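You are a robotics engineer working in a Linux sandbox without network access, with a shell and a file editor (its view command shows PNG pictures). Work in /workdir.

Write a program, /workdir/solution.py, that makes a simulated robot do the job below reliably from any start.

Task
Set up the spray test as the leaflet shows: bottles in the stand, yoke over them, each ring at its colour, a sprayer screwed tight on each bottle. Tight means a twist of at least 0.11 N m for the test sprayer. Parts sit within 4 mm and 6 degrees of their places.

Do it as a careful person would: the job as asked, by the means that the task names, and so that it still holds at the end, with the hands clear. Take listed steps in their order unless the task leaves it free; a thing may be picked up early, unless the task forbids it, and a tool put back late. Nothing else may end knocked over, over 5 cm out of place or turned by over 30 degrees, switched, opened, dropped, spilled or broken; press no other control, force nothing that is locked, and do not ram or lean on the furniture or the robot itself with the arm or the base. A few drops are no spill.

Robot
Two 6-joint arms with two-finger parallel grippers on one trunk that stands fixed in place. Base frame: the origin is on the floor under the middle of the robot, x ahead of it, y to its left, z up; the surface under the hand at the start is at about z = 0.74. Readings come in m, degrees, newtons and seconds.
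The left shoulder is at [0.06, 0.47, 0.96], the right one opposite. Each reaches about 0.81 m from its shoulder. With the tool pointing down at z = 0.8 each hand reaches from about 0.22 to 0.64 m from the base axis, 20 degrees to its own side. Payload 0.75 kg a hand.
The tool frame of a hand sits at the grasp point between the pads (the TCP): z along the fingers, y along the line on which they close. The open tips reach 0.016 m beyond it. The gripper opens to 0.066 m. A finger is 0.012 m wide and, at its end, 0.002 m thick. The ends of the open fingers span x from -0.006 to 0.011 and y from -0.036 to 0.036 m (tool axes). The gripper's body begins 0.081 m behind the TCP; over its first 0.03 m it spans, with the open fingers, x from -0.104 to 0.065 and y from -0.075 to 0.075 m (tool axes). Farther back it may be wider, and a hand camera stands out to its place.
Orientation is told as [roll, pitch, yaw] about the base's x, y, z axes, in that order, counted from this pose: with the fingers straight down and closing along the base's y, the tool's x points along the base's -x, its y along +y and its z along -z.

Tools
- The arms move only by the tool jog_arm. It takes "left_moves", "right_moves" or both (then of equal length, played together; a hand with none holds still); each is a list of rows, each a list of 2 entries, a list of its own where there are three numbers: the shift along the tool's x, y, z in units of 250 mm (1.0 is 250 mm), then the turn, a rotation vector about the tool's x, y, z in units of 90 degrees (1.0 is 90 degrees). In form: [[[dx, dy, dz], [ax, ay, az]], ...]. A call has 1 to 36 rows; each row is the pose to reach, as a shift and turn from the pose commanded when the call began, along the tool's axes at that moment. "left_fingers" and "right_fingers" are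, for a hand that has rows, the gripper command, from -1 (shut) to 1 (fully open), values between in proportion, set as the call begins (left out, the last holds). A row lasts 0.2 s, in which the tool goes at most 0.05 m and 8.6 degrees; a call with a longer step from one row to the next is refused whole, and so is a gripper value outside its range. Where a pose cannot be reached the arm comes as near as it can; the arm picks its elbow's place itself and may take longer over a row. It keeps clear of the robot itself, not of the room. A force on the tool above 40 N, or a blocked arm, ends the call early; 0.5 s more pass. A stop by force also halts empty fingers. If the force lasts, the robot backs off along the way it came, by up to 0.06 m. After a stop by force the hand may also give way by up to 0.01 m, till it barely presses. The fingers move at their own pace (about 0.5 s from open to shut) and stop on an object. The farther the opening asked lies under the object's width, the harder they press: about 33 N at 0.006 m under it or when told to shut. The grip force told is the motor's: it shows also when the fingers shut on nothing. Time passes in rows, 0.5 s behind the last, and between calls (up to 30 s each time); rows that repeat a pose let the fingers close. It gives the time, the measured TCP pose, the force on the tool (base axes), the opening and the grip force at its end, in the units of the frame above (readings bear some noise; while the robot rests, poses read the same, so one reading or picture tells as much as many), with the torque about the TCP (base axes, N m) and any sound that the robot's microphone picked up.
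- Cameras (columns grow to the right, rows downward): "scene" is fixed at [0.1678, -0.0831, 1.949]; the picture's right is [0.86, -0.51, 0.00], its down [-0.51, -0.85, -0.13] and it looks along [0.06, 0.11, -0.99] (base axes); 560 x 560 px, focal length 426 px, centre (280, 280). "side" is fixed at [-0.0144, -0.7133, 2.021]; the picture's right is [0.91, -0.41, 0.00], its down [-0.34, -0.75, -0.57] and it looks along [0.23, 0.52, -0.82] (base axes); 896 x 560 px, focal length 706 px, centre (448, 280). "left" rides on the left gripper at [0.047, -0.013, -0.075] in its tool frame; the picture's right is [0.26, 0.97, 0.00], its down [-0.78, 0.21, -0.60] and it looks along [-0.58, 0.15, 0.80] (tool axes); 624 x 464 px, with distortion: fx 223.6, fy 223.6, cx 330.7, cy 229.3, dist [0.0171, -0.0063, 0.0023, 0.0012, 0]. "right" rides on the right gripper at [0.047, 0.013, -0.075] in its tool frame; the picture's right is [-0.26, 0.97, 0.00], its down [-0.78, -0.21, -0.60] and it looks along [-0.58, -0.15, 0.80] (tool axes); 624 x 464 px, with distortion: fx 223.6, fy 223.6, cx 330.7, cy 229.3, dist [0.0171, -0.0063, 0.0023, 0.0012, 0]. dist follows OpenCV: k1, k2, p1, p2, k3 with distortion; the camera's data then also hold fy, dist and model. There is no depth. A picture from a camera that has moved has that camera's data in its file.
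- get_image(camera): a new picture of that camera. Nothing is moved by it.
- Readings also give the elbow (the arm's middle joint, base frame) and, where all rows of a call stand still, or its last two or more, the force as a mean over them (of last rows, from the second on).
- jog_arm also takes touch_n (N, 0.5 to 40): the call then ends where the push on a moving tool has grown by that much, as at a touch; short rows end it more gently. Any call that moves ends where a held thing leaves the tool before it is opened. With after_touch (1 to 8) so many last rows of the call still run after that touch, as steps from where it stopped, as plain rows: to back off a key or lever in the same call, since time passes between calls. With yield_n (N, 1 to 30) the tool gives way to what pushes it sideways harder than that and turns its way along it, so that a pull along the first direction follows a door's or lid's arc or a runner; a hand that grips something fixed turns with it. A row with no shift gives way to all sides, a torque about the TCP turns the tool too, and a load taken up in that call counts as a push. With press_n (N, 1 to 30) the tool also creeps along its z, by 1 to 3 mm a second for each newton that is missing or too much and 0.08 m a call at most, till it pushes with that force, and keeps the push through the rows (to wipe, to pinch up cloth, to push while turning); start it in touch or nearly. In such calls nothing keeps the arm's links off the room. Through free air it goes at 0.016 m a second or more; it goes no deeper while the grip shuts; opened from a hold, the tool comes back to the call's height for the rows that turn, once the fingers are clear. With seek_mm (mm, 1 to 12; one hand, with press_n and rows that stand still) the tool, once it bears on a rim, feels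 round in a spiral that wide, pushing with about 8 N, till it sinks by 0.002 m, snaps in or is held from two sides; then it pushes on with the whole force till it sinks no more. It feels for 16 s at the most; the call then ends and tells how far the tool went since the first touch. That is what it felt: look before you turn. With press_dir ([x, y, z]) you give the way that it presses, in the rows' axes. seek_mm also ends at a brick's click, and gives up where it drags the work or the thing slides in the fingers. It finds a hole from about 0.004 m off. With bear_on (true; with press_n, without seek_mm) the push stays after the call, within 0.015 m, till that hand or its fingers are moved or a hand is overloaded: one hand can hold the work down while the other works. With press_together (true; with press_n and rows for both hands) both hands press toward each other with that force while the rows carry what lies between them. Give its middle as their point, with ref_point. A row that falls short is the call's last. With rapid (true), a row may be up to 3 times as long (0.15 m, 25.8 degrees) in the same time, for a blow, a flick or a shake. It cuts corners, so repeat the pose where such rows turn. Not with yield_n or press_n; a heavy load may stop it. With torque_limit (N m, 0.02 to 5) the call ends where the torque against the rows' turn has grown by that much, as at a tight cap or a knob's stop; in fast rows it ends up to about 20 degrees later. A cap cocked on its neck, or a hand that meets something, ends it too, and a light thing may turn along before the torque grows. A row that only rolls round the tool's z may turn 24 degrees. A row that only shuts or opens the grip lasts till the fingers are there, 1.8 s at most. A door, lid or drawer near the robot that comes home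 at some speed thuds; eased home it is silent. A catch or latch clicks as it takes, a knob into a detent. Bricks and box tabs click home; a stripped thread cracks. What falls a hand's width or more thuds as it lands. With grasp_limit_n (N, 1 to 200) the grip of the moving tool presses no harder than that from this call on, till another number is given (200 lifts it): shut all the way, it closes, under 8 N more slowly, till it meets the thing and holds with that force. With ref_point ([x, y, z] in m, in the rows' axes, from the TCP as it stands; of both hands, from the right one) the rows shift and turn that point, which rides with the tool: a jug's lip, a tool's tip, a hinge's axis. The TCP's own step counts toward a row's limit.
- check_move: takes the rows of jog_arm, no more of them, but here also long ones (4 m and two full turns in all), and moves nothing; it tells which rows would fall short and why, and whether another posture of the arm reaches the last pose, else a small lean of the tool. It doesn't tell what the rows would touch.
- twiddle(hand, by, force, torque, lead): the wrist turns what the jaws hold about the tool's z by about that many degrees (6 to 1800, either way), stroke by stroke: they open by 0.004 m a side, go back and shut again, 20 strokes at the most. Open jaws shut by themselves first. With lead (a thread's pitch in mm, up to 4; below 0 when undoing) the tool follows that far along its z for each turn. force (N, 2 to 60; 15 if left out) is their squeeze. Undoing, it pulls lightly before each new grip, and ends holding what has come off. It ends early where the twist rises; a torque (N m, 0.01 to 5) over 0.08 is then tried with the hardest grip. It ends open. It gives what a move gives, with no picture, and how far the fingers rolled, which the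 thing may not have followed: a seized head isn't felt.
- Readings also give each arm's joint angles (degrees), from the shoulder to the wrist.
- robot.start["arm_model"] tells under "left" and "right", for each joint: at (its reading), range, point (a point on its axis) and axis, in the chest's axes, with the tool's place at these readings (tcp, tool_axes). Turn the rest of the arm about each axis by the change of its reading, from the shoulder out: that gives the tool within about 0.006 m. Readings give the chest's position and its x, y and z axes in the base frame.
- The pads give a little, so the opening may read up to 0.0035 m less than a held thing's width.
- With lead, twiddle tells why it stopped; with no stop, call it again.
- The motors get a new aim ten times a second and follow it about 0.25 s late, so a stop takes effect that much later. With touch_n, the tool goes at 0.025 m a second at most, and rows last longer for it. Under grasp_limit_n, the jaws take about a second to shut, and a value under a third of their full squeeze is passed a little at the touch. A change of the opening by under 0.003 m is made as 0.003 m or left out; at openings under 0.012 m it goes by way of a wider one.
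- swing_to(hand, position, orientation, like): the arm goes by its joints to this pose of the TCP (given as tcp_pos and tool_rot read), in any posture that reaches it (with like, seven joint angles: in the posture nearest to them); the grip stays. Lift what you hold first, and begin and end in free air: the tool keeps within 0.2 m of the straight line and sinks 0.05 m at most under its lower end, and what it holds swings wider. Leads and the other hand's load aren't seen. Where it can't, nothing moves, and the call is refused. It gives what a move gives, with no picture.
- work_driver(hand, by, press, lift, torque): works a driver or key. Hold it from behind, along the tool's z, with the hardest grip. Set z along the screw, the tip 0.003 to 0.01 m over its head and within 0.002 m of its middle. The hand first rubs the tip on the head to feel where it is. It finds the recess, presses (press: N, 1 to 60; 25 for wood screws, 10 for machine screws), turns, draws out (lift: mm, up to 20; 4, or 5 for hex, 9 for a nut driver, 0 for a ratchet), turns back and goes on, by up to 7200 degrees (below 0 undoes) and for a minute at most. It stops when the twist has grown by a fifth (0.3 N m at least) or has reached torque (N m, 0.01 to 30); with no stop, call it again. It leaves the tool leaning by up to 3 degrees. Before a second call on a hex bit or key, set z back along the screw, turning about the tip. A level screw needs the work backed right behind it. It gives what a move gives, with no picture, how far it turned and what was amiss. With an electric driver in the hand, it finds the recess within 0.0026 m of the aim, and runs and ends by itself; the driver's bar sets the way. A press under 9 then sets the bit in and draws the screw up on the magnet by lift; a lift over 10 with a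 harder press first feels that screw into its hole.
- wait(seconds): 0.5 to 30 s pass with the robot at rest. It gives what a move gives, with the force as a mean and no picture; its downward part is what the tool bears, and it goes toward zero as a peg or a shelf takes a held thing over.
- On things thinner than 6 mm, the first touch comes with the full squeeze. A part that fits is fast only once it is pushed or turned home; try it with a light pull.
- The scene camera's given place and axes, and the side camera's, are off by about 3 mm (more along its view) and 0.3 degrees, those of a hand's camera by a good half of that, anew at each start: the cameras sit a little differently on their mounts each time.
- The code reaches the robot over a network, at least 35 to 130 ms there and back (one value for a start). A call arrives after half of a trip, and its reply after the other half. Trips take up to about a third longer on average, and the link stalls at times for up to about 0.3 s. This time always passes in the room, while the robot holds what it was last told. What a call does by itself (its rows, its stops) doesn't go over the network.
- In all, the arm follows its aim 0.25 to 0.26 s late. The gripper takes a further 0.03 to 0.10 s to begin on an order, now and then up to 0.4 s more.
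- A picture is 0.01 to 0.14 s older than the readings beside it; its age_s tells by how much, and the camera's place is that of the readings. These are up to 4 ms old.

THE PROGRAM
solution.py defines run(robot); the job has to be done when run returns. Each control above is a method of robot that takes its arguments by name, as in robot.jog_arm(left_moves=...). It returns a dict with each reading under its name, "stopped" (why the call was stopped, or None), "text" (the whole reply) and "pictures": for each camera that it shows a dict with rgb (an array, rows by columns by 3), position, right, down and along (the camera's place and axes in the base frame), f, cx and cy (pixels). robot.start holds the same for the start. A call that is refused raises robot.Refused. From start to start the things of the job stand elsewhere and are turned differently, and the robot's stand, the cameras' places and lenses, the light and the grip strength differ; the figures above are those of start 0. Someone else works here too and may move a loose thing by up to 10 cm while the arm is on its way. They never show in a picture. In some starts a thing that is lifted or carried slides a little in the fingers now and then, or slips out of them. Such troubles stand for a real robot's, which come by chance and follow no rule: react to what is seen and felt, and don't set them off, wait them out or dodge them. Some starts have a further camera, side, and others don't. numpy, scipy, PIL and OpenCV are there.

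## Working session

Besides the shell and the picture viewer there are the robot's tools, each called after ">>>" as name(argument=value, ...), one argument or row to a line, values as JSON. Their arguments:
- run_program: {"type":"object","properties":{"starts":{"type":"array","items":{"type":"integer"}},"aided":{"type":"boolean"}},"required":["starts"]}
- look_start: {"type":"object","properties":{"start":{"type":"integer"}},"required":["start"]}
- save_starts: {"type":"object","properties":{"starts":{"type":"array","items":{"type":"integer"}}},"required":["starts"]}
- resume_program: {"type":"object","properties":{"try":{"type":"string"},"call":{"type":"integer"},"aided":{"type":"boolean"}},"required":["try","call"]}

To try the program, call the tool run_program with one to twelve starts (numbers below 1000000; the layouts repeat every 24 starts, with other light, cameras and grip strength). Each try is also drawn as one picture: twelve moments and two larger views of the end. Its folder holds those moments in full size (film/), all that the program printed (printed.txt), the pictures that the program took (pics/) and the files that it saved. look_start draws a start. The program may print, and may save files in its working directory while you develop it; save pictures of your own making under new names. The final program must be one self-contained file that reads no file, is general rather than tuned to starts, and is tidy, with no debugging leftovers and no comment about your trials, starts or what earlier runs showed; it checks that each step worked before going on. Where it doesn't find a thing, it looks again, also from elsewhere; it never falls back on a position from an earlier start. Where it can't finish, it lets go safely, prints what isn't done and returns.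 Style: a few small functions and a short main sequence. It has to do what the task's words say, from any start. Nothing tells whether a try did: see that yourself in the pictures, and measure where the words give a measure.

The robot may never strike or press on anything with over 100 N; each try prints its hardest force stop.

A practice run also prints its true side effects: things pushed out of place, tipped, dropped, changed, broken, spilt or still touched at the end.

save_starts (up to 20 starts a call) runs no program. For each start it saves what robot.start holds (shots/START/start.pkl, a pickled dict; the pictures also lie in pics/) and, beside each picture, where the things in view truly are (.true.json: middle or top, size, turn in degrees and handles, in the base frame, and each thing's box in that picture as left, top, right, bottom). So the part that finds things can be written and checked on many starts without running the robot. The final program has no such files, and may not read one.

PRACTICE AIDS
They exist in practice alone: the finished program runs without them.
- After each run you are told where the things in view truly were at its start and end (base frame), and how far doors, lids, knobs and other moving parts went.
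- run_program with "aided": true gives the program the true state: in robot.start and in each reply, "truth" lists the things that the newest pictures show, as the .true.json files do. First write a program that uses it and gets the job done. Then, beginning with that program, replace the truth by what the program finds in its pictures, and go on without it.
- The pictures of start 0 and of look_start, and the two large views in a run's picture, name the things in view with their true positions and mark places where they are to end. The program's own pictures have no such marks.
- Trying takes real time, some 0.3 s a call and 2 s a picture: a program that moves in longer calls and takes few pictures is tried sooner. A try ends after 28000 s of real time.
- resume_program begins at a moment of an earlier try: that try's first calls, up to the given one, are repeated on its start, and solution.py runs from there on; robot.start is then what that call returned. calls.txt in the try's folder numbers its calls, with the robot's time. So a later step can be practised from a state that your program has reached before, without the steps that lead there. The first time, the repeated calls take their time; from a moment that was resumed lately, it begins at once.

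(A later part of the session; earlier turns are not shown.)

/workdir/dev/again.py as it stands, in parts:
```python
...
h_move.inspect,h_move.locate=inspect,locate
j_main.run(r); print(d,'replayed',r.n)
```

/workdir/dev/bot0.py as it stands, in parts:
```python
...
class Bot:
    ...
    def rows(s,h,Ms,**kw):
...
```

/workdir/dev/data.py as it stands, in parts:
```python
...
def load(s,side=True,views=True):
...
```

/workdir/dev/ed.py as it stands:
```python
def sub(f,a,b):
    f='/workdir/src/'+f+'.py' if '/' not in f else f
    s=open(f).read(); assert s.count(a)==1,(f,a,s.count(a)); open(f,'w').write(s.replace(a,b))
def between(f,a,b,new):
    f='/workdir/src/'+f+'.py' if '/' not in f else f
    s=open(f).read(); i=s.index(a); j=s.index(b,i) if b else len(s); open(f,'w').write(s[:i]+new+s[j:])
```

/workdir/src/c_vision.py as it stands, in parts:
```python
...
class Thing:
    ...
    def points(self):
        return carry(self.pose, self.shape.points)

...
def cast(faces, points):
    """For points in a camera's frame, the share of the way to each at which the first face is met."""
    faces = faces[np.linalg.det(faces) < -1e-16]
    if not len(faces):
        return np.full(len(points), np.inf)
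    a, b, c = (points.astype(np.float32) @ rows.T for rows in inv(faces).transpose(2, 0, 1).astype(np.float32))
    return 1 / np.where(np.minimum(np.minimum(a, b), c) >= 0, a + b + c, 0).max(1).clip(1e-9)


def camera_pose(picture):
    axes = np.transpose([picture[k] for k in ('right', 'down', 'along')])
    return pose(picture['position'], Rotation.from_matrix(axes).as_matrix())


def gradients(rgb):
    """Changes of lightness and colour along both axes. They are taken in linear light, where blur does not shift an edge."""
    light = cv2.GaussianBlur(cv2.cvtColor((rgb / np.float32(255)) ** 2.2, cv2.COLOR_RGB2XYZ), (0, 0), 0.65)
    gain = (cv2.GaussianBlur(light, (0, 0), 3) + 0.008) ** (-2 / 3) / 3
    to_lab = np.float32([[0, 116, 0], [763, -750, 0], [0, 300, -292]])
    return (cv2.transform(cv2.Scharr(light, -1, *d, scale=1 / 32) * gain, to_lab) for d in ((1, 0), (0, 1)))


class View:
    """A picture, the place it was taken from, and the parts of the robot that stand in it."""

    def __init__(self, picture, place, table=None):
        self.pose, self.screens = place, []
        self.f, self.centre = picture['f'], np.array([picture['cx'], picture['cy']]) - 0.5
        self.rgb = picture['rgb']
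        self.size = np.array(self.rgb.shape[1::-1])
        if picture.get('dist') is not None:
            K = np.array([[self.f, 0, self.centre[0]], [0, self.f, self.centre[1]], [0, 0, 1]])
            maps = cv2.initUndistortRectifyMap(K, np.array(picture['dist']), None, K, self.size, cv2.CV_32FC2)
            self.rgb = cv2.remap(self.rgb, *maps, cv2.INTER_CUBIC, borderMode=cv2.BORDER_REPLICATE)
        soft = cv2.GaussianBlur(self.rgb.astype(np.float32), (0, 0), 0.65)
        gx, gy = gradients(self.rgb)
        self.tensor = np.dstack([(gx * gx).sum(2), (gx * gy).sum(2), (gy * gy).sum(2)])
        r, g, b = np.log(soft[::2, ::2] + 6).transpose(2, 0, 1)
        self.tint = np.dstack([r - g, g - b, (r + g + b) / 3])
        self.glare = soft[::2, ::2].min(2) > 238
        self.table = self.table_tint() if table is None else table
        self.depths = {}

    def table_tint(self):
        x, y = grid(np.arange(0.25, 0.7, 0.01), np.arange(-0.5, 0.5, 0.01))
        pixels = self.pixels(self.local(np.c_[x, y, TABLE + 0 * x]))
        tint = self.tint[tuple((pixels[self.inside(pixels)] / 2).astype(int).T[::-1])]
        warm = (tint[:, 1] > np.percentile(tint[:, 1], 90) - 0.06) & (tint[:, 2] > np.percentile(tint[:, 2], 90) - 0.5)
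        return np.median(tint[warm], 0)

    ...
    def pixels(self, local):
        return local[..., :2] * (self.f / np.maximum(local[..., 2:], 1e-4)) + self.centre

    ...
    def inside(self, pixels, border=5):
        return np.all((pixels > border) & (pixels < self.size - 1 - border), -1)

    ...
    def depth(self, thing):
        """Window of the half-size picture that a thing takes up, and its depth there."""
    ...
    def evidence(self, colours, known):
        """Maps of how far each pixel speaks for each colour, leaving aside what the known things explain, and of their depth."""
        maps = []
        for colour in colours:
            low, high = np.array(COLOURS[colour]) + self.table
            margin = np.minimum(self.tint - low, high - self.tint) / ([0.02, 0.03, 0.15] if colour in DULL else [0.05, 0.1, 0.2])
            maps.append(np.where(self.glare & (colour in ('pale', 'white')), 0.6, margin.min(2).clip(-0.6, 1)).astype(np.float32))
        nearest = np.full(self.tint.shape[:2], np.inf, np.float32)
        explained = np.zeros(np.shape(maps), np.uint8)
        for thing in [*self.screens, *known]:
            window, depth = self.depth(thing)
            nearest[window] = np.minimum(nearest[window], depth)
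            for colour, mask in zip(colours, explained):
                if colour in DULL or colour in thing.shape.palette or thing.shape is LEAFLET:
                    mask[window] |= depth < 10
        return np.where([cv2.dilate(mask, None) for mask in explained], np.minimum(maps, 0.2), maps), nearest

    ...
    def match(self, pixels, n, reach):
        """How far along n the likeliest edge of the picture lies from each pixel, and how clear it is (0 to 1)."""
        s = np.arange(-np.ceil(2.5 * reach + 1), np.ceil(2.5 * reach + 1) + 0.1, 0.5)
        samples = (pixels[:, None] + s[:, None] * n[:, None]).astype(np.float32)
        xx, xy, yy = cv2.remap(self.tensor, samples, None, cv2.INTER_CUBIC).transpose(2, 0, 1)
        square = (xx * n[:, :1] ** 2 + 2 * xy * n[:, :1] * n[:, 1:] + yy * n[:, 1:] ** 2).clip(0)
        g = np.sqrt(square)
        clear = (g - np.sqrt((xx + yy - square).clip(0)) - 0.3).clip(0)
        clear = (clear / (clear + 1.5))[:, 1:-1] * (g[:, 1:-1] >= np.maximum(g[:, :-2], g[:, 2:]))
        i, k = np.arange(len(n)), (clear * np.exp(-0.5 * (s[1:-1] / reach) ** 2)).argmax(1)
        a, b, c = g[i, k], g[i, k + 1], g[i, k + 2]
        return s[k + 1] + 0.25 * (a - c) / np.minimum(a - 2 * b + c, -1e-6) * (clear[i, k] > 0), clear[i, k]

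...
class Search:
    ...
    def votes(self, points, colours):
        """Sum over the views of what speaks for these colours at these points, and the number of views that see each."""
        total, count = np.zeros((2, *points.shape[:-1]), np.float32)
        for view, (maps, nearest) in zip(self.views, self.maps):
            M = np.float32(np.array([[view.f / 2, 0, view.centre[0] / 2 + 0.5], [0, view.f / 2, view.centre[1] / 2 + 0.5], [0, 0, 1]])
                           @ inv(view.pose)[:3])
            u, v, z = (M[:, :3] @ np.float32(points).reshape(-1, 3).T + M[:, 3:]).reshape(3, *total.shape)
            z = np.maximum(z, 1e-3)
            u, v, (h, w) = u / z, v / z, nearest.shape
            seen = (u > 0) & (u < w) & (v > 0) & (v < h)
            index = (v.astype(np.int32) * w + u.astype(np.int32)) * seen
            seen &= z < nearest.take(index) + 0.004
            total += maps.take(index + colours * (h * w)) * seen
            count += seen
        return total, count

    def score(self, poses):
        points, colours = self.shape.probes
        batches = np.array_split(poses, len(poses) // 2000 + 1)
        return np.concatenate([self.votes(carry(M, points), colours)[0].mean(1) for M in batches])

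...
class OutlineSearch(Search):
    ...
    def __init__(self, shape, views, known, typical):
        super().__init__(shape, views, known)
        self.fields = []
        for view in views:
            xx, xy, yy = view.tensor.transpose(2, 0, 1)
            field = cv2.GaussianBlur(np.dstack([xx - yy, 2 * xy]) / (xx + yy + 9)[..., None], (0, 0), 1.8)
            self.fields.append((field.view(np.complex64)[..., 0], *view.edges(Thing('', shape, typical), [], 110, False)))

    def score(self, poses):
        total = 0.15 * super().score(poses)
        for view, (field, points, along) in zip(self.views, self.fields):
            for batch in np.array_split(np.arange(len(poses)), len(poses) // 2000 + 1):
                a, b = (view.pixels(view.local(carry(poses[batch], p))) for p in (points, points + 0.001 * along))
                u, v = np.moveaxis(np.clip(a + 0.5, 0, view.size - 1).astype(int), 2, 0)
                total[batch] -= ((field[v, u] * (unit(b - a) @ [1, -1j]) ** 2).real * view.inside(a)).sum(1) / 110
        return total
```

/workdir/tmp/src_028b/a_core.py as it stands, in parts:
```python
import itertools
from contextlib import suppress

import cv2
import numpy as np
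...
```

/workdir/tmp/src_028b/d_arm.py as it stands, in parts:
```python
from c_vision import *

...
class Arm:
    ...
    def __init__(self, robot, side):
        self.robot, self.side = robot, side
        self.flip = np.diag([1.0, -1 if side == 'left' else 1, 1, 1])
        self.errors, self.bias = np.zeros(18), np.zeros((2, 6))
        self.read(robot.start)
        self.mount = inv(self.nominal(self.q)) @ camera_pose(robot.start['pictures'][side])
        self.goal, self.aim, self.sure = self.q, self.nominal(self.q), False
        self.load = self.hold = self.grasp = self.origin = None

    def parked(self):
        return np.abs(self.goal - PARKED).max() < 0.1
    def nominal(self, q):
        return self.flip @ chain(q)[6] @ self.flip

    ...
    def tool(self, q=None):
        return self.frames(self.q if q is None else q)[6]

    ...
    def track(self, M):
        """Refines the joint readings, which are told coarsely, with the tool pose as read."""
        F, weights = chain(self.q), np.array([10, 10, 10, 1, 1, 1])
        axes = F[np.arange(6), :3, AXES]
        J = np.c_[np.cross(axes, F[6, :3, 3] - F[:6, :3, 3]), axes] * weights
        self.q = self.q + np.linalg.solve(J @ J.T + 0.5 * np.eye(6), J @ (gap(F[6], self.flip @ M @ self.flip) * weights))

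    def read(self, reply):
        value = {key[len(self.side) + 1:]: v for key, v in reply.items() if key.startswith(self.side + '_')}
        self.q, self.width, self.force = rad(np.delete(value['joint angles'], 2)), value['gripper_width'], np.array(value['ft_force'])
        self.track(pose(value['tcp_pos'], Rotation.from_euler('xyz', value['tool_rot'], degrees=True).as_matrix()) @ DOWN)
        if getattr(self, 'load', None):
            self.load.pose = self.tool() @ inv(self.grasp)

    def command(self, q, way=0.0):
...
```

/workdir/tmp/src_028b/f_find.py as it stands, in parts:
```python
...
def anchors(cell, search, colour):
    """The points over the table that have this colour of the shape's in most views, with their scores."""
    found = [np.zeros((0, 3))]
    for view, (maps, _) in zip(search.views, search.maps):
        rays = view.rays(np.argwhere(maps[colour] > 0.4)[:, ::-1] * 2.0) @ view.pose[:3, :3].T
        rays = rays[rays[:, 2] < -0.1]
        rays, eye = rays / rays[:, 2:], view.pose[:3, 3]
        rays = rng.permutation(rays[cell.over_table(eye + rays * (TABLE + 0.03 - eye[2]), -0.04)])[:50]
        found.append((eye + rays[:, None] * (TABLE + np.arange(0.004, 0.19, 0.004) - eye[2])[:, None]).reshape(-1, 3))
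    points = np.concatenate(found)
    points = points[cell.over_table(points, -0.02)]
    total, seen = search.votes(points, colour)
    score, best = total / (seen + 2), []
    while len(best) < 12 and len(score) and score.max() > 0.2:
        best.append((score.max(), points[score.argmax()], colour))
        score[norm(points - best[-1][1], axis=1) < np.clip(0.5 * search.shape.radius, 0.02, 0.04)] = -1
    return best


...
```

View /workdir/runs/030_start25/film.png

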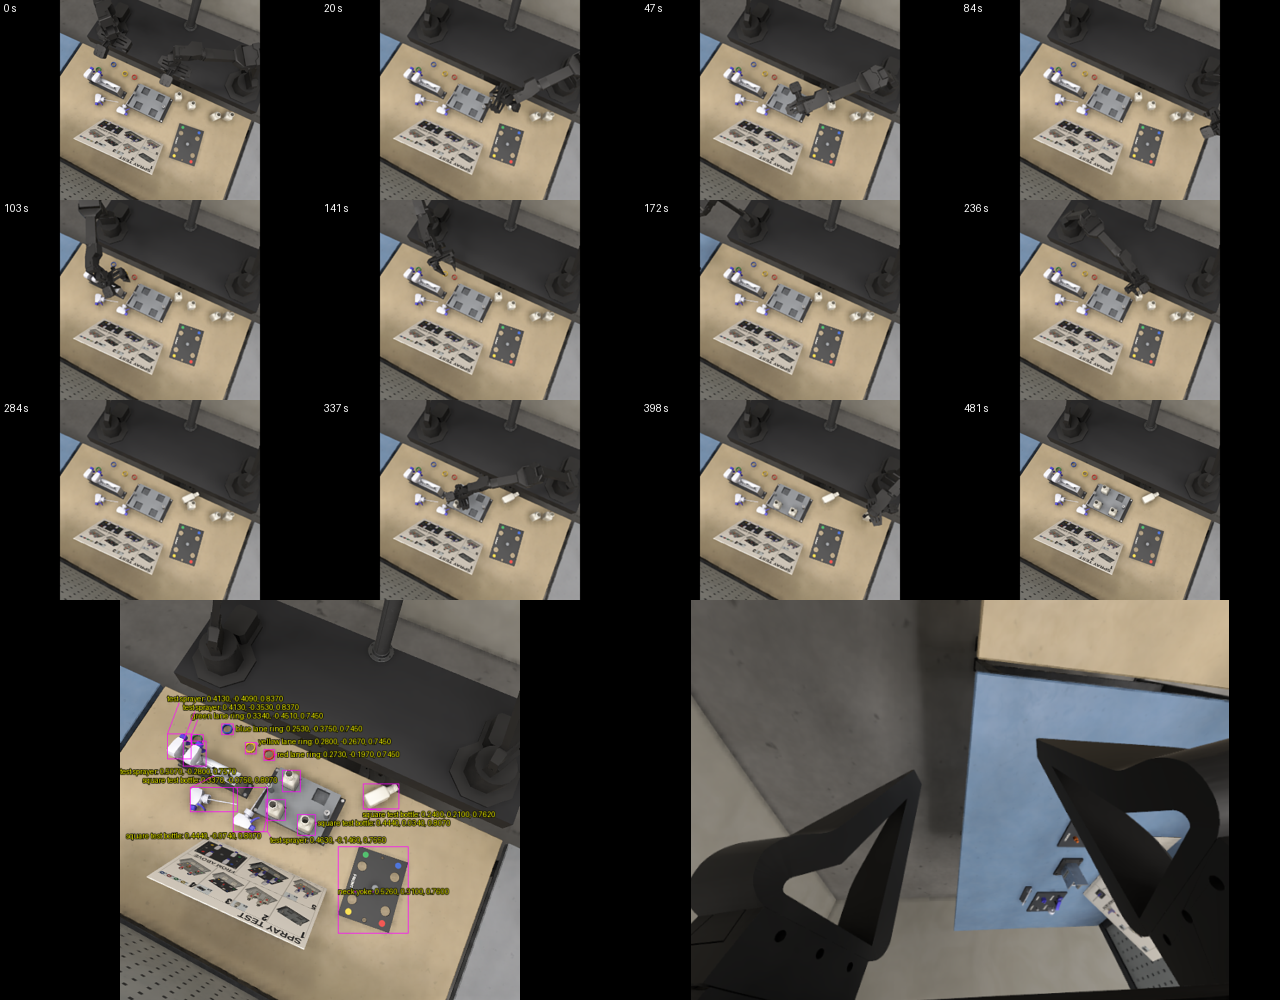

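```bash
cd /workdir && for d in runs/02[678]_* runs/030_*; do [ -f $d/log.txt ] && grep -q 'left the tool' $d/log.txt && { echo == $d; grep -E '===|SETBACK|!! call [0-9]+ stopped stopped|!!.*(thud|sound)' $d/log.txt | grep -B1 -A3 '!!' | cut -c1-190; }; done; sed -n 35,49p runs/030_start25/log.txt | cut -c1-200; for s in 27 105 36 40 43 47; do echo == $s; grep -E 'SETBACK|setback|!!|peck|deliver (spot|back)|cpu' runs/030_start$s/log.txt | cut -c1-150; done
```

```text
== runs/026_start3
[ 117  278] === move bottle yellow left grip 0 cost 1.0 tilt 15/15 [0.34 0.3  0.8 ] [ 0.34 -0.08  0.75]
[ 126  294]    !! call 126 stopped stopped in row 5 (left hand): the held thing left the tool; the commanded pose is now the measured one
[ 126  294] SETBACK the left arm was stopped: stopped in row 5 (left hand): the held thing left the tool; the commanded pose is now the measured one
[ 226  528] === move bottle yellow left grip 0 cost 1.1 tilt 15/15 [0.32 0.41 0.8 ] [ 0.34 -0.08  0.75]
[ 257  598] === move bottle green left grip 0 cost 3.7 tilt 20/75 [0.37 0.18 0.76] [0.34 0.03 0.75]
== runs/027_start38
[ 535 1098] === move sprayer yellow right grip 3 cost 6.2 tilt 14/0 [ 0.37 -0.14  0.77] [ 0.5  -0.33  0.76]
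[ 545 1124]    !! call 545 stopped stopped in row 8 (right hand): the held thing left the tool; the commanded pose is now the measured one
[ 546 1124] SETBACK the right arm was stopped: stopped in row 8 (right hand): the held thing left the tool; the commanded pose is now the measured one
[ 559 1152] === move sprayer yellow right grip 4 cost 6.9 tilt 32/36 [ 0.37 -0.14  0.77] [ 0.45 -0.43  0.76]
[ 567 1170]    !! call 567 stopped stopped in row 8 (right hand): the held thing left the tool; the commanded pose is now the measured one
[ 568 1170] SETBACK the right arm was stopped: stopped in row 8 (right hand): the held thing left the tool; the commanded pose is now the measured one
[ 581 1199] === move sprayer yellow right grip 3 cost 6.6 tilt 17/0 [ 0.38 -0.14  0.78] [ 0.48 -0.42  0.76]
[ 592 1224]    !! call 592 stopped stopped in row 4 (right hand): the held thing left the tool; the commanded pose is now the measured one
[ 593 1225] SETBACK the right arm was stopped: stopped in row 4 (right hand): the held thing left the tool; the commanded pose is now the measured one
[ 606 1255] === move sprayer yellow right grip 4 cost 7.0 tilt 30/60 [ 0.32 -0.23  0.82] [ 0.5  -0.43  0.76]
[ 640 1326] SETBACK the sprayer cannot be put down
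== runs/028_start46
[ 568 1250] === move sprayer yellow right grip 4 cost 9.6 tilt 57/60 [ 0.61 -0.23  0.76] [ 0.34 -0.33  0.76]
[ 579 1279]    !! call 579 stopped stopped in row 5 (right hand): the held thing left the tool; the commanded pose is now the measured one
[ 580 1280] SETBACK the right arm was stopped: stopped in row 5 (right hand): the held thing left the tool; the commanded pose is now the measured one
[ 592 1304] === move sprayer yellow right grip 4 cost 7.8 tilt 18/20 [ 0.62 -0.25  0.76] [ 0.41 -0.44  0.76]
[ 613 1346] === move sprayer yellow right grip 1 cost 2.9 tilt 17/80 [ 0.43 -0.45  0.76] [0.43 0.03 0.86]
== runs/030_start25
[  72  180] === move bottle red right grip 0 cost 1.1 tilt 30/30 [0.28 0.13 0.8 ] [ 0.44 -0.08  0.75]
[  83  240]    !! call 83 stopped stopped in row 7 (right hand): the held thing left the tool; the commanded pose is now the measured one
[  84  241] SETBACK the right arm was stopped: stopped in row 7 (right hand): the held thing left the tool; the commanded pose is now the measured one
[  98  284] === move bottle red left grip 0 cost 1.3 tilt 30/30 [0.29 0.23 0.8 ] [ 0.44 -0.08  0.75]
[ 119  340] === move bottle blue left grip 0 cost 1.0 tilt 15/15 [0.29 0.4  0.8 ] [0.44 0.03 0.75]
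== runs/030_start47
[ 154  368] === move yoke None left grip 0 cost 1.2 tilt 30/30 [0.56 0.19 0.76] [ 0.43 -0.07  0.83]
[ 165  391]    !! call 165 stopped stopped in row 7 (left hand): the held thing left the tool; the commanded pose is now the measured one
[ 166  392] SETBACK the left arm was stopped: stopped in row 7 (left hand): the held thing left the tool; the commanded pose is now the measured one
[ 181  432] === move yoke None left grip 0 cost 1.2 tilt 33/30 [0.56 0.15 0.77] [ 0.43 -0.07  0.83]
[ 184  442] SETBACK the yoke is not where it should be
[  72  180] === move bottle red right grip 0 cost 1.1 tilt 30/30 [0.28 0.13 0.8 ] [ 0.44 -0.08  0.75]
[  76  194] locate bottle share 0.90 count 185 [ 0.24 -0.01 -0.17] [0.17 0.13 1.04]
[  78  229]    feel miss [-0.31  0.31  0.47] [-0.03  0.03  0.34] force [ 0.4 -1.1 -0.3]
[  79  232]    feel miss [ 1.35  0.64 -0.17] [ 0.1  -0.2   0.24] force [-0.1  2.5 -1.5]
[  80  233] shut 23.5 lift 0.02
[  82  235] inspect bottle share 0.92 count 168 width 23.5 slid [ 1.57 -0.62 -0.76 -2.92 -0.52 -5.15]
[  82  235] deliver goal cost 0.6 [ 0.44 -0.08  0.75]
[  83  240]    !! call 83 stopped in row 7 (right hand): the held thing left the tool; the commanded pose is now the measured one
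[  83  240]    !! call 83 stopped stopped in row 7 (right hand): the held thing left the tool; the commanded pose is now the measured one
[  83  240] setback the right arm was stopped: stopped in row 7 (right hand): the held thing left the tool; the commanded pose is now the measured one
[  84  241] SETBACK the right arm was stopped: stopped in row 7 (right hand): the held thing left the tool; the commanded pose is now the measured one
[  98  284] recall bottle
[  98  284] bottle anchor [0.22 0.2  0.78]
[  98  284]    credible? [0.23 0.21 0.76] share 0.75 agreement 0.69 views 2.3
[  98  284] === move bottle red left grip 0 cost 1.3 tilt 30/30 [0.29 0.23 0.8 ] [ 0.44 -0.08  0.75]
== 27
[ 124  341] deliver spot cost 4.4 [ 0.3  -0.54  0.76]
[ 236  599]    peck 0 short 21.4
[ 377  901]    peck 0 short 5.8
[ 450 1056]    peck 0 short 7.3
[ 560 1306] cpu 103.769428822
== 105
[ 283  678]    peck 0 short 8.6
[ 285  682]    peck 1 short 8.6
[ 405  951] deliver spot cost 4.6 [ 0.56 -0.41  0.76]
[ 488 1158] deliver spot cost 4.6 [ 0.55 -0.47  0.76]
[ 565 1334] cpu 97.442765185
== 36
[ 163  411] SETBACK the yoke is not where it should be
[ 366  861]    peck 0 short 8.0
[ 419  974] deliver spot cost 4.6 [ 0.56 -0.42  0.76]
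[ 561 1313] cpu 90.874920244
== 40
[ 196  490]    peck 0 short 21.1
[ 355  826]    peck 0 short 7.3
[ 408  940] deliver spot cost 4.4 [ 0.61 -0.48  0.76]
[ 508 1176]    peck 0 short 6.9
[ 554 1276] cpu 101.98831753
== 43
[ 285  650]    peck 0 short 7.7
[ 287  654]    peck 1 short 7.4
[ 289  658]    peck 2 short 7.0
[ 349  793] deliver spot cost 4.5 [ 0.56 -0.49  0.76]
[ 435  982] deliver spot cost 5.0 [ 0.31 -0.44  0.76]
[ 470 1070]    peck 0 short 18.1
[ 473 1076]    peck 1 short 6.8
[ 475 1080]    peck 2 short 6.6
[ 482 1095]    peck 0 short 7.1
[ 484 1099]    peck 1 short 7.0
[ 486 1103]    peck 2 short 6.3
[ 493 1116]    peck 0 short 5.8
[ 495 1120]    peck 1 short 7.5
[ 497 1123]    peck 2 short 6.0
[ 504 1136]    peck 0 short 6.4
[ 506 1140]    peck 1 short 6.3
[ 508 1143]    peck 2 short 8.2
[ 525 1178]    peck 0 short 8.0
[ 527 1182]    peck 1 short 8.1
[ 529 1186]    peck 2 short 7.0
[ 536 1198]    peck 0 short 6.7
[ 538 1202]    peck 1 short 6.4
[ 540 1205]    peck 2 short 6.4
[ 547 1218]    peck 0 short 6.8
[ 549 1221]    peck 1 short 6.4
[ 551 1225]    peck 2 short 6.8
[ 558 1237]    peck 0 short 6.7
[ 560 1241]    peck 1 short 7.1
[ 562 1245]    peck 2 short 7.0
[ 567 1255] deliver spot cost 7.7 [ 0.27 -0.35  0.76]
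[ 601 1338]    peck 0 short 5.4
[ 608 1350]    peck 0 short 7.4
[ 715 1601] cpu 113.708634415
== 47
[ 165  391]    !! call 165 stopped in row 7 (left hand): the held thing left the tool; the commanded pose is now the measured one
[ 165  391]    !! call 165 stopped stopped in row 7 (left hand): the held thing left the tool; the commanded pose is now the measured one
[ 165  391] setback the left arm was stopped: stopped in row 7 (left hand): the held thing left the tool; the commanded pose is now the measured one
[ 166  392] SETBACK the left arm was stopped: stopped in row 7 (left hand): the held thing left the tool; the commanded pose is now the measured one
[ 184  442] SETBACK the yoke is not where it should be
[ 255  610]    peck 0 short 16.5
[ 277  659]    peck 0 short 21.2
[ 318  742] deliver spot cost 5.4 [0.3  0.08 0.76]
[ 442 1033]    peck 0 short 7.9
[ 509 1180]    peck 0 short 6.6
[ 511 1184]    peck 1 short 6.6
[ 513 1188]    peck 2 short 6.5
[ 520 1200]    peck 0 short 7.3
[ 522 1204]    peck 1 short 7.2
[ 524 1208]    peck 2 short 6.9
[ 531 1219]    peck 0 short 7.0
[ 533 1223]    peck 1 short 7.2
[ 535 1227]    peck 2 short 7.1
[ 542 1238]    peck 0 short 6.9
[ 544 1242]    peck 1 short 7.0
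[ 546 1246]    peck 2 short 6.8
[ 616 1394] deliver spot cost 4.8 [ 0.32 -0.59  0.76]
[ 656 1485]    peck 0 short 6.3
[ 658 1488]    peck 1 short 6.9
[ 660 1492]    peck 2 short 5.9
[ 689 1559]    peck 0 short 11.8
[ 692 1565]    peck 1 short 12.8
[ 735 1662] cpu 109.951607568
```

```bash
cd /workdir && cat dev/sh.sh; . dev/sh.sh; L 030_start43 452 612 | grep -v -E 'drift|feel miss' | cut -c1-200
```

```text
L () 
{ 
    awk -v a=$2 -v b=$3 '{n=$0; gsub(/^\[ */,"",n); split(n,p," "); if(p[1]>=a&&p[1]<=b)print}' runs/$1/log.txt | sed 's/ \+/ /g' | cut -c1-170
}
[ 454 1033] shut 30.9 lift 0.02
[ 456 1035] inspect sprayer share 0.82 count 224 width 30.9 slid [ -3.47 0.14 -1.57 4.57 1.19 -10.52]
[ 456 1035] deliver goal cost 3.9 [0.34 0.08 0.86]
[ 461 1051] inspect sprayer share 0.76 count 245 width 30.9 slid [ 0.2 0.55 -0.26 1.06 0.61 0.83]
[ 461 1051] offset [ 0.55 0.7 -0.09] to mend [ 0.36 -0.9 -0.89] [-0.43 -0.56 1.14]
[ 467 1065] lowered 0 [ 1.39 1.6 21.42] [ 0.33 -0.57 -0.15]
[ 468 1065] inspect sprayer share 0.66 count 146 width 30.7 slid [-0.75 0.35 0.39 -0.48 -0.4 -0.12]
[ 468 1065] offset [ 0.71 0.89 -0.11] to mend [-1.41 -1.01 -6.13] [-0.45 1.06 -0.25]
[ 470 1070] peck 0 short 18.1
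[ 473 1076] peck 1 short 6.8
[ 475 1080] peck 2 short 6.6
[ 478 1084] inspect sprayer share 0.65 count 148 width 30.7 slid [-1.53 0.36 -0.07 0.42 5.1 1.14]
[ 478 1084] lowered 1 [2.25 0.84 7.36] [0.96 4.39 0.12]
[ 480 1087] inspect sprayer share 0.60 count 173 width 30.7 slid [-0.12 0.55 -0.1 -0.27 0.17 -0.05]
[ 480 1087] offset [0.09 1.05 0.18] to mend [-2.03 0.03 0.58] [-0.75 -4.41 -0.3 ]
[ 482 1095] peck 0 short 7.1
[ 484 1099] peck 1 short 7.0
[ 486 1103] peck 2 short 6.3
[ 489 1107] inspect sprayer share 0.65 count 160 width 30.4 slid [-1.38 0.34 -0.08 1.15 5.18 2.05]
[ 489 1107] lowered 1 [0.55 0.43 6.93] [ 1.56 5.28 -0.96]
[ 491 1110] inspect sprayer share 0.62 count 182 width 30.4 slid [-0.41 0.33 0.48 0.89 -0.56 0.24]
[ 491 1110] offset [ 0.91 1.05 -0.06] to mend [-0.38 0.76 2.22] [-1.22 -4.73 2.03]
[ 493 1116] peck 0 short 5.8
[ 495 1120] peck 1 short 7.5
[ 497 1123] peck 2 short 6.0
[ 500 1127] inspect sprayer share 0.69 count 160 width 30.4 slid [-1.33 0.39 -0.01 0.64 5.97 0.47]
[ 500 1127] lowered 1 [2.08 2.12 7.68] [0.33 5.55 0.22]
[ 502 1130] inspect sprayer share 0.67 count 188 width 30.4 slid [-1.52 -0.08 1.24 0.1 -1.02 0.25]
[ 502 1130] offset [0.55 1.2 0.1 ] to mend [-3.14 -0.54 1.48] [-0.32 -4.54 0.15]
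[ 504 1136] peck 0 short 6.4
[ 506 1140] peck 1 short 6.3
[ 508 1143] peck 2 short 8.2
[ 511 1147] inspect sprayer share 0.65 count 155 width 30.0 slid [ 0.72 0.1 0.01 0.03 -3.99 -0.41]
[ 511 1147] lowered 1 [1.27 1.57 6.46] [ 0.13 -4.58 -0.22]
[ 513 1154] deliver goal cost 4.0 [0.34 0.08 0.86]
[ 516 1160] inspect sprayer share 0.78 count 245 width 30.0 slid [ 0.38 0.2 -0.62 0.01 0.41 -0.57]
[ 516 1160] offset [ 0.4 0.2 -0.15] to mend [ 0.53 1.04 -1.05] [0.72 0.04 0.07]
[ 522 1173] lowered 0 [ 0.95 0.12 20.54] [ 0.05 -0.57 -0.04]
[ 523 1173] inspect sprayer share 0.68 count 186 width 30.0 slid [-0.63 0.27 0.48 0.04 -0.32 0.11]
[ 523 1173] offset [0.66 0.73 0.14] to mend [-0.71 0.08 -4.95] [-0.3 0.76 0.16]
[ 525 1178] peck 0 short 8.0
[ 527 1182] peck 1 short 8.1
[ 529 1186] peck 2 short 7.0
[ 532 1189] inspect sprayer share 0.67 count 150 width 29.8 slid [-1.23 0.08 0.39 -0.71 0.17 1.64]
[ 532 1189] lowered 1 [0.83 1.43 8.59] [2.23 0.62 0.47]
[ 534 1192] inspect sprayer share 0.68 count 176 width 29.8 slid [ 0.51 -0.01 -0.38 0.14 0.05 0.1 ]
[ 534 1192] offset [0.09 1.16 0.35] to mend [-0.31 0.92 1.18] [-2.49 -0.72 -0.35]
[ 536 1198] peck 0 short 6.7
[ 538 1202] peck 1 short 6.4
[ 540 1205] peck 2 short 6.4
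[ 543 1209] inspect sprayer share 0.69 count 154 width 29.8 slid [-0.63 -0.03 0.34 -0.33 0.18 -0.09]
[ 543 1209] lowered 1 [1.71 1.32 7.22] [ 0.42 -0.29 0.41]
[ 545 1212] inspect sprayer share 0.66 count 178 width 29.8 slid [-0.25 0.13 0.22 -0.42 -0.63 -0.6 ]
[ 545 1212] offset [0.22 1.13 0.3 ] to mend [-2.12 -0.13 -1.41] [-0.75 0.99 -0.59]
[ 547 1218] peck 0 short 6.8
[ 549 1221] peck 1 short 6.4
[ 551 1225] peck 2 short 6.8
[ 554 1229] inspect sprayer share 0.67 count 154 width 29.8 slid [-0.42 0.34 -0.24 0.52 0.61 0.54]
[ 554 1229] lowered 1 [0.15 1.77 7.29] [ 0.32 0.14 -0.46]
[ 556 1232] inspect sprayer share 0.67 count 177 width 29.8 slid [-0.09 0.11 0.1 -0.38 -0.13 -0.41]
[ 556 1232] offset [-0.76 1.3 0.23] to mend [-0.68 -1.14 0.9 ] [-0.27 0.19 0.02]
[ 558 1237] peck 0 short 6.7
[ 560 1241] peck 1 short 7.1
[ 562 1245] peck 2 short 7.0
[ 565 1249] inspect sprayer share 0.70 count 154 width 29.8 slid [-0.93 0.34 0.58 -0.47 -0.28 0.64]
[ 565 1249] lowered 1 [0.29 1.74 8.7 ] [ 1.63 -0.49 0.08]
[ 567 1255] deliver spot cost 7.7 [ 0.27 -0.35 0.76]
[ 571 1271] inspect sprayer share 0.80 count 240 width 29.8 slid [ 1.38 0.51 -0.03 -1.1 0.06 -0.63]
[ 571 1271] offset [0. 0. 0.] to mend [0.94 0.57 0.02] [-0.05 -1.13 -0.32]
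[ 575 1277] inspect sprayer share 0.84 count 239 width 29.8 slid [ 0.48 0.25 -0.08 -0.25 0.01 0.11]
[ 575 1277] lowered 0 [0.54 0.19 1.66] [ 0.14 -0.17 -0.41]
[ 578 1282] locate sprayer share 0.77 count 330 [ 4.51 -0.36 -0.75] [-1.75 -0.55 2.37]
[ 578 1282] === move sprayer green right grip 1 cost 4.8 tilt 35/60 [ 0.27 -0.36 0.76] [0.34 0.08 0.86]
[ 581 1289] locate sprayer share 0.84 count 279 [-0.04 0.49 -0.3 ] [-0.08 0.68 -0.07]
[ 585 1297] shut 30.9 lift 0.02
[ 587 1300] inspect sprayer share 0.84 count 206 width 30.9 slid [-1.68 0.9 -0.09 4.36 0.3 -5.43]
[ 587 1300] deliver goal cost 5.1 [0.34 0.08 0.86]
[ 592 1315] inspect sprayer share 0.74 count 205 width 30.9 slid [ 0.2 0.39 -0.31 1.13 0.17 0.91]
[ 592 1315] offset [ 0.39 0.52 -0.3 ] to mend [ 0.48 0.37 -1.18] [-0.04 -0.2 1.32]
[ 598 1329] lowered 0 [ 1.68 -0.48 14.94] [-0.42 -0.23 -0.27]
[ 599 1329] inspect sprayer share 0.60 count 157 width 30.7 slid [ 0.74 0.18 -0.97 0.58 1.41 0.52]
[ 599 1329] offset [0.17 1.22 0.3 ] to mend [-0.36 2.47 1.67] [ 1.25 -1.01 0.86]
[ 601 1338] peck 0 short 5.4
[ 604 1341] inspect sprayer share 0.70 count 138 width 30.4 slid [-2.37 0.31 0.67 -1.04 8.37 1.52]
[ 604 1341] lowered 1 [2.27 3.52 5.25] [-3.63 6.93 1. ]
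[ 606 1344] inspect sprayer share 0.71 count 160 width 30.4 slid [-0.35 0.11 -0.12 -0.19 0.29 -0.38]
[ 606 1344] offset [0.65 0.57 0.51] to mend [-2.87 -2.53 2.55] [ 4.11 -6.72 -1.08]
[ 608 1350] peck 0 short 7.4
[ 611 1353] inspect sprayer share 0.68 count 138 width 30.7 slid [-0.45 0.21 -0.16 -0.03 0.1 0.54]
[ 611 1353] lowered 1 [3.23 0.79 3.51] [ 0.51 -0.06 -0.45]
```

```bash
cd /workdir && . dev/sh.sh; L 030_start47 490 575 | grep -v -E 'drift' | cut -c1-200
```

```text
[ 490 1137] feel miss [ 0.21 -0.15 0.55] [-0.03 0.2 0.01] force [ 0.5 -0.2 -0.5]
[ 491 1139] feel miss [-0.05 -0.87 0.02] [-0.14 0.16 -0.17] force [-3.1 -0.1 -0.6]
[ 492 1141] shut 16.8 lift 0.02
[ 494 1143] inspect sprayer share 0.86 count 238 width 16.8 slid [ 1.87 -1.23 -1.06 -1. -2.1 0.87]
[ 494 1143] deliver goal cost 2.0 [ 0.38 -0.02 0.86]
[ 500 1162] inspect sprayer share 0.81 count 239 width 16.8 slid [-0.56 -0.5 -0.09 0.1 -0.03 -0.04]
[ 500 1162] offset [0. 0. 0.] to mend [1.39 1.6 0.66] [ 0.21 -0.05 -0.11]
[ 502 1167] feel miss [-0.75 -1.56 -1.14] [-0.52 0.08 -0.12] force [ 0.7 0.6 -1.5]
[ 503 1169] feel miss [-0.79 -0.52 -1.6 ] [-0.42 0.03 0.13] force [ 0.7 1.4 -1. ]
[ 504 1171] feel miss [ 0.84 -1.22 -0.05] [-0.39 0.2 -0.29] force [ 2.5 1.7 -1.1]
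[ 505 1173] feel miss [-1.48 -1.52 -2.46] [-0.54 0.01 0.13] force [ 0.4 0.8 -1.1]
[ 506 1176] feel miss [-0.59 -2.04 -3.67] [-0.61 0.24 -0.15] force [-0.2 0.7 -1.7]
[ 506 1176] lowered 0 [-0.79 -2.63 12.21] [-0.61 0.24 -0.15]
[ 507 1176] inspect sprayer share 0.73 count 213 width 16.8 slid [-0.36 -0.26 -0.06 1.01 -0.01 0.04]
[ 507 1176] offset [ 1.28 -0.27 0.49] to mend [2.23 1.55 3.93] [-0.37 0.03 0.14]
[ 509 1180] feel miss [-0.96 0.45 6.64] [ 0.49 -0.82 0.19] force [-0.8 -0.2 4.2]
[ 509 1180] peck 0 short 6.6
[ 511 1184] feel miss [-0.39 -0.06 6.58] [ 0.22 -0.94 0.17] force [-1.4 -1.1 4.9]
[ 511 1184] peck 1 short 6.6
[ 513 1188] feel miss [-0.47 -0.58 6.54] [ 0.31 -1.07 0.16] force [-0.4 -0.2 2.7]
[ 513 1188] peck 2 short 6.5
[ 515 1192] feel miss [-0.89 -0.17 6.73] [ 0.45 -1.24 0.09] force [-1.6 -0.9 4.4]
[ 516 1192] inspect sprayer share 0.76 count 213 width 16.8 slid [-0.86 -0.32 0.17 0.24 0.02 -0.26]
[ 516 1192] lowered 1 [ 0.91 -0.79 8.71] [ 0.61 -1.56 0.07]
[ 518 1195] inspect sprayer share 0.75 count 218 width 16.8 slid [-0.73 -0.48 0.28 0.55 0.01 0.07]
[ 518 1195] offset [ 0.85 -0.48 0.4 ] to mend [ 0.39 1. -1.65] [-1.18 1.75 -0.12]
[ 520 1200] feel miss [-0.46 -0.38 7.31] [ 0.3 -0.8 0.22] force [-0.9 -0.9 4.3]
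[ 520 1200] peck 0 short 7.3
[ 522 1204] feel miss [ 0.53 -0.27 7.21] [ 0.69 -0.82 0. ] force [-1. -0.3 3. ]
[ 522 1204] peck 1 short 7.2
[ 524 1208] feel miss [-0.66 -0.05 6.89] [ 0.32 -0.9 0.09] force [-0.7 -0.3 5.3]
[ 524 1208] peck 2 short 6.9
[ 526 1211] feel miss [-0.11 -0.37 6.99] [ 0.35 -0.94 0.03] force [-0.6 -1.1 4.4]
[ 527 1211] inspect sprayer share 0.74 count 215 width 16.8 slid [-0.34 -0.7 0.09 0.02 0.06 -0.06]
[ 527 1211] lowered 1 [ 1.3 -1.71 8.85] [ 0.35 -1.01 -0.03]
[ 529 1214] inspect sprayer share 0.76 count 219 width 16.8 slid [-0.47 -0.47 0.11 0.2 -0.04 -0.04]
[ 529 1214] offset [ 0.82 -0.55 0.38] to mend [-1.25 3.11 -0.19] [-0.44 1.13 0.29]
[ 531 1219] feel miss [-0.88 0.71 6.97] [ 0.39 -1.06 0.11] force [-1.7 0. 4. ]
[ 531 1219] peck 0 short 7.0
[ 533 1223] feel miss [ 0.16 -0.21 7.16] [ 0.41 -1.06 -0.02] force [ 0.4 -0.8 4.7]
[ 533 1223] peck 1 short 7.2
[ 535 1227] feel miss [0.08 0.37 7.06] [ 0.39 -1.02 0.09] force [0.5 1.4 3.9]
[ 535 1227] peck 2 short 7.1
[ 537 1230] feel miss [0.76 0.5 7.08] [ 0.65 -1.13 0.08] force [-0.7 -0.4 3.9]
[ 538 1230] inspect sprayer share 0.74 count 214 width 16.8 slid [-0.22 -0.78 -0.04 -0.14 -0.09 0.11]
[ 538 1230] lowered 1 [ 2.22 -0.77 8.96] [ 0.55 -0.98 0.17]
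[ 540 1233] inspect sprayer share 0.76 count 218 width 16.8 slid [-0.54 -0.49 0.22 0.16 -0.03 0. ]
[ 540 1233] offset [ 0.82 -1.5 0.71] to mend [-0.62 -0.25 0.21] [-0.61 0.9 -0.28]
[ 542 1238] feel miss [0. 0.68 6.92] [ 0.43 -0.93 0.04] force [-1.5 -0.7 4.1]
[ 542 1238] peck 0 short 6.9
[ 544 1242] feel miss [0.3 0.31 6.97] [ 0.35 -0.84 0.23] force [-0.9 -1. 3.5]
[ 544 1242] peck 1 short 7.0
[ 546 1246] feel miss [0.8 0.22 6.85] [ 0.42 -0.74 -0.05] force [ 0.1 -0.6 1.6]
[ 546 1246] peck 2 short 6.8
[ 548 1250] feel miss [0.17 0.76 7.14] [ 0.56 -0.77 0.05] force [-0.3 -0.4 2.2]
[ 549 1250] inspect sprayer share 0.74 count 217 width 16.8 slid [-0.33 -0.26 -0.12 -0.27 -0.1 -0.12]
[ 549 1250] lowered 1 [ 1.39 -1.73 8.73] [ 0.26 -0.81 0.14]
[ 551 1256] deliver goal cost 3.7 [ 0.38 -0.02 0.86]
[ 554 1261] inspect sprayer share 0.75 count 235 width 16.8 slid [-0.24 -0.26 -0.23 0.03 -0.05 -0.14]
[ 554 1261] offset [0. 0. 0.] to mend [ 0.35 0.44 -0.5 ] [ 0.15 0.07 -0.04]
[ 556 1265] feel miss [ 0.22 -0.08 -1.46] [-0.07 0.07 0.05] force [ 1.4 1.2 -1.6]
[ 557 1267] feel miss [ 0.74 -0.39 0.11] [ 0.03 -0.06 -0.2 ] force [ 0.7 0.7 -0.8]
[ 558 1270] feel miss [ 0.87 -0.52 0.11] [ 0.06 0.03 -0.25] force [-0.2 0.9 -1.6]
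[ 559 1272] feel miss [ 0.85 -0.77 -1.12] [-0.34 -0.16 -0.29] force [ 0.7 -0.8 0. ]
[ 560 1274] feel miss [-1.56 -1. -1.88] [-0.44 0.05 0.16] force [-0.9 0.1 -1.4]
[ 560 1274] lowered 0 [-1.59 -1.22 14.12] [-0.44 0.05 0.16]
[ 561 1274] inspect sprayer share 0.74 count 216 width 16.8 slid [-0.14 -0.81 0.02 0.65 0.12 0.22]
[ 561 1274] offset [ 0.75 1.27 -0.49] to mend [2.49 1.98 0.66] [-0.24 -0.07 -0.04]
[ 563 1279] feel miss [-0.63 -0.24 0.39] [-0.24 -0.15 0.11] force [-1.1 0. -0.7]
[ 564 1279] inspect sprayer share 0.80 count 212 width 16.8 slid [-0.32 -0.55 0.14 -0.2 -0.44 0.05]
[ 564 1279] lowered 1 [-0.08 1.37 0.51] [-0.42 -0.03 0.54]
[ 567 1284] locate sprayer share 0.71 count 243 [ 0.64 -0.07 0.46] [0.53 0.2 0.87]
[ 567 1284] crank right tilt 16 yaw 166 idle 6 steps 109
[ 572 1301] feel miss [0.85 2.52 2.76] [ 0.43 -0.2 0.05] force [2.4 2.6 1.1]
[ 573 1303] feel miss [1.78 0.46 1.77] [ 0.16 -0.07 -0.19] force [1.4 1.4 1.3]
[ 574 1306] feel miss [0.53 0.99 2.33] [ 0.33 -0.15 0.08] force [1.2 2.4 1. ]
[ 575 1308] crank 5 lag -0.7 push 0.3 z 1.1 [ 0. -0.3 -0.7]
```

```bash
cd /workdir && export OMP_NUM_THREADS=1 OPENBLAS_NUM_THREADS=1 && (for s in 27 105 36 25; do /usr/bin/time -f '%M KB %e s' python dev/again.py runs/030_start$s; done > tmp/a.txt 2>&1 & for s in 40 43 47; do /usr/bin/time -f '%M KB %e s' python dev/again.py runs/030_start$s; done > tmp/b.txt 2>&1; wait); cat tmp/a.txt tmp/b.txt | grep -v Setback | cut -c1-100
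```

```text
bash: line 245: /usr/bin/time: No such file or directory
bash: line 245: /usr/bin/time: No such file or directory
bash: line 245: /usr/bin/time: No such file or directory
bash: line 245: /usr/bin/time: No such file or directory
bash: line 245: /usr/bin/time: No such file or directory
bash: line 245: /usr/bin/time: No such file or directory
bash: line 245: /usr/bin/time: No such file or directory
```

```bash
cd /workdir && export OMP_NUM_THREADS=1 OPENBLAS_NUM_THREADS=1 && sed -i "s/^j_main.run(r); print(d,'replayed',r.n)/import resource\nj_main.run(r); print(d,'replayed',r.n,'peak MB',resource.getrusage(0).ru_maxrss\/\/1024)/" dev/again.py && (for s in 27 105 36 25; do python dev/again.py runs/030_start$s; done > tmp/a.txt 2>&1 & for s in 40 43 47; do python dev/again.py runs/030_start$s; done > tmp/b.txt 2>&1; wait); cat tmp/a.txt tmp/b.txt | grep -v Setback | cut -c1-100
```

```text
The spray test is set up.
runs/030_start27 replayed 560 peak MB 452
The spray test is set up.
runs/030_start105 replayed 565 peak MB 463
The spray test is set up.
runs/030_start36 replayed 561 peak MB 450
Not done: bottle in the green lane; yoke over the bottles; blue ring at its colour; red ring at its 
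runs/030_start25 replayed 161 peak MB 452
The spray test is set up.
runs/030_start40 replayed 554 peak MB 462
The spray test is set up.
runs/030_start43 replayed 715 peak MB 459
The spray test is set up.
runs/030_start47 replayed 735 peak MB 467
```

```bash
cd /workdir && export OMP_NUM_THREADS=1 OPENBLAS_NUM_THREADS=1 && PYTHONPATH=dev python - <<'E'
from ed import *
sub('a_core','from contextlib import suppress\n','from contextlib import suppress\nfrom functools import lru_cache\n')
between('c_vision','def gradients(rgb):','class View:','''@lru_cache(8)
def edge_tensor(view):
    """Products of the changes in lightness and colour along both axes, taken in linear light, where blur does not shift an edge."""
    light = cv2.GaussianBlur(cv2.cvtColor(np.float32(np.linspace(0, 1, 256) ** 2.2)[view.rgb], cv2.COLOR_RGB2XYZ), (0, 0), 0.65)
    gain = (cv2.GaussianBlur(light, (0, 0), 3) + 0.008) ** (-2 / 3) / 3
    to_lab = np.float32([[0, 116, 0], [763, -750, 0], [0, 300, -292]])
    gx, gy = (cv2.transform(cv2.Scharr(light, -1, *d, scale=1 / 32) * gain, to_lab) for d in ((1, 0), (0, 1)))
    return cv2.merge([cv2.transform(a * b, np.ones((1, 3))) for a, b in ((gx, gx), (gx, gy), (gy, gy))])


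''')
between('c_vision','        soft = cv2.GaussianBlur(self.rgb.astype','        self.table = ','''        soft = cv2.GaussianBlur(self.rgb.astype(np.float32), (0, 0), 0.65)[::2, ::2]
        r, g, b = np.log(soft + 6).transpose(2, 0, 1)
        self.tint = np.float16([r - g, g - b, (r + g + b) / 3 - 5]).transpose(1, 2, 0)
        self.glare = soft.min(2) > 238
''')
sub('c_vision',"        tint = self.tint[tuple((pixels[self.inside(pixels)] / 2).astype(int).T[::-1])]","        tint = np.float32(self.tint[tuple((pixels[self.inside(pixels)] / 2).astype(int).T[::-1])])")
sub('c_vision',"(r + g + b) / 3 - 5]","(r + g + b) / 3]")
between('c_vision',"        maps = []\n        for colour in colours:","        nearest = np.full(",'''        maps, tint = [], np.float32(self.tint - self.table)
        for colour in colours:
            low, high = np.float32(COLOURS[colour])
            margin = np.minimum(tint - low, high - tint) / np.float32([0.02, 0.03, 0.15] if colour in DULL else [0.05, 0.1, 0.2])
            maps.append(np.where(self.glare & (colour in ('pale', 'white')), 0.6, margin.min(2).clip(-0.6, 1)))
''')
sub('c_vision',"return np.where([cv2.dilate(mask, None) for mask in explained], np.minimum(maps, 0.2), maps), nearest",
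  "maps = np.where([cv2.dilate(mask, None) for mask in explained], np.minimum(maps, 0.2), maps)\n        return np.int8(100 * maps), np.uint16(1e4 * nearest.clip(0, 6))")
sub('c_vision','"""Maps of how far each pixel speaks for each colour, leaving aside what the known things explain, and of their depth."""',
 '"""Maps of how far each pixel speaks for each colour (%), leaving aside what the known things explain, and of their depth (0.1 mm)."""')
sub('c_vision',"seen &= z < nearest.take(index) + 0.004","seen &= 1e4 * (z - 0.004) < nearest.take(index)")
sub('c_vision',"        return total, count\n","        return total / 100, count\n")
sub('f_find',"maps[colour] > 0.4","maps[colour] > 40")
sub('c_vision',"cv2.remap(self.tensor,","cv2.remap(edge_tensor(self),")
sub('c_vision',"view.tensor.transpose","edge_tensor(view).transpose")
between('c_vision',"    a, b, c = (points.astype(np.float32) @ rows.T","\n\ndef camera_pose",'''    planes, nearness = np.float32(inv(faces).transpose(2, 1, 0)), []
    for batch in np.array_split(np.float32(points), len(points) * len(faces) // 200000 + 1):
        a, b, c = batch @ planes
        nearness.append(np.where(np.minimum(np.minimum(a, b), c) >= 0, a + b + c, 0).max(1))
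    return 1 / np.concatenate(nearness).clip(1e-9)
''')
sub('c_vision',"batches = np.array_split(poses, len(poses) // 2000 + 1)","batches = np.array_split(poses, len(poses) // 500 + 1)")
sub('c_vision',"np.arange(len(poses)), len(poses) // 2000 + 1)","np.arange(len(poses)), len(poses) // 500 + 1)")
sub('d_arm',"""(gap(F[6], self.flip @ M @ self.flip) * weights))
""","""(gap(F[6], self.flip @ M @ self.flip) * weights))
        if self.load:
            self.load.pose = self.tool() @ inv(self.grasp)
""")
sub('d_arm',"""        if getattr(self, 'load', None):
            self.load.pose = self.tool() @ inv(self.grasp)
""","")
sub('d_arm',"""        self.read(robot.start)
""","""        self.load = self.hold = self.grasp = self.origin = None
        self.read(robot.start)
""")
sub('d_arm',"""self.nominal(self.q), False
        self.load = self.hold = self.grasp = self.origin = None
""","""self.nominal(self.q), False
""")
E
grep -n "tensor" dev/*.py | head; python tmp/mem.py 8
```

```text
numpy now 27 peak 27
cv2 now 42 peak 42
spatial now 77 peak 77
transform now 77 peak 77
shapes now 84 peak 97
plan now 92 peak 97
dev now 94 peak 97
load 34 views now 153 peak 153
yoke 0.82 now 258 peak 257
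bottle 0.74 now 258 peak 257
bottle 0.80 now 258 peak 257
bottle 0.76 now 258 peak 257
bottle 0.71 now 258 peak 257
sprayer 0.70 now 258 peak 257
sprayer 0.65 now 258 peak 257
sprayer 0.71 now 258 peak 258
sprayer 0.66 now 258 peak 258
blue ring 0.81 now 258 peak 258
red ring 0.79 now 258 peak 258
green ring 0.73 now 258 peak 258
yellow ring 0.78 now 258 peak 258
15.870948553085327
leaflet now 258 peak 258
planner now 258 peak 258
relay now 274 peak 318
planner now 274 peak 318
relay now 274 peak 425
```

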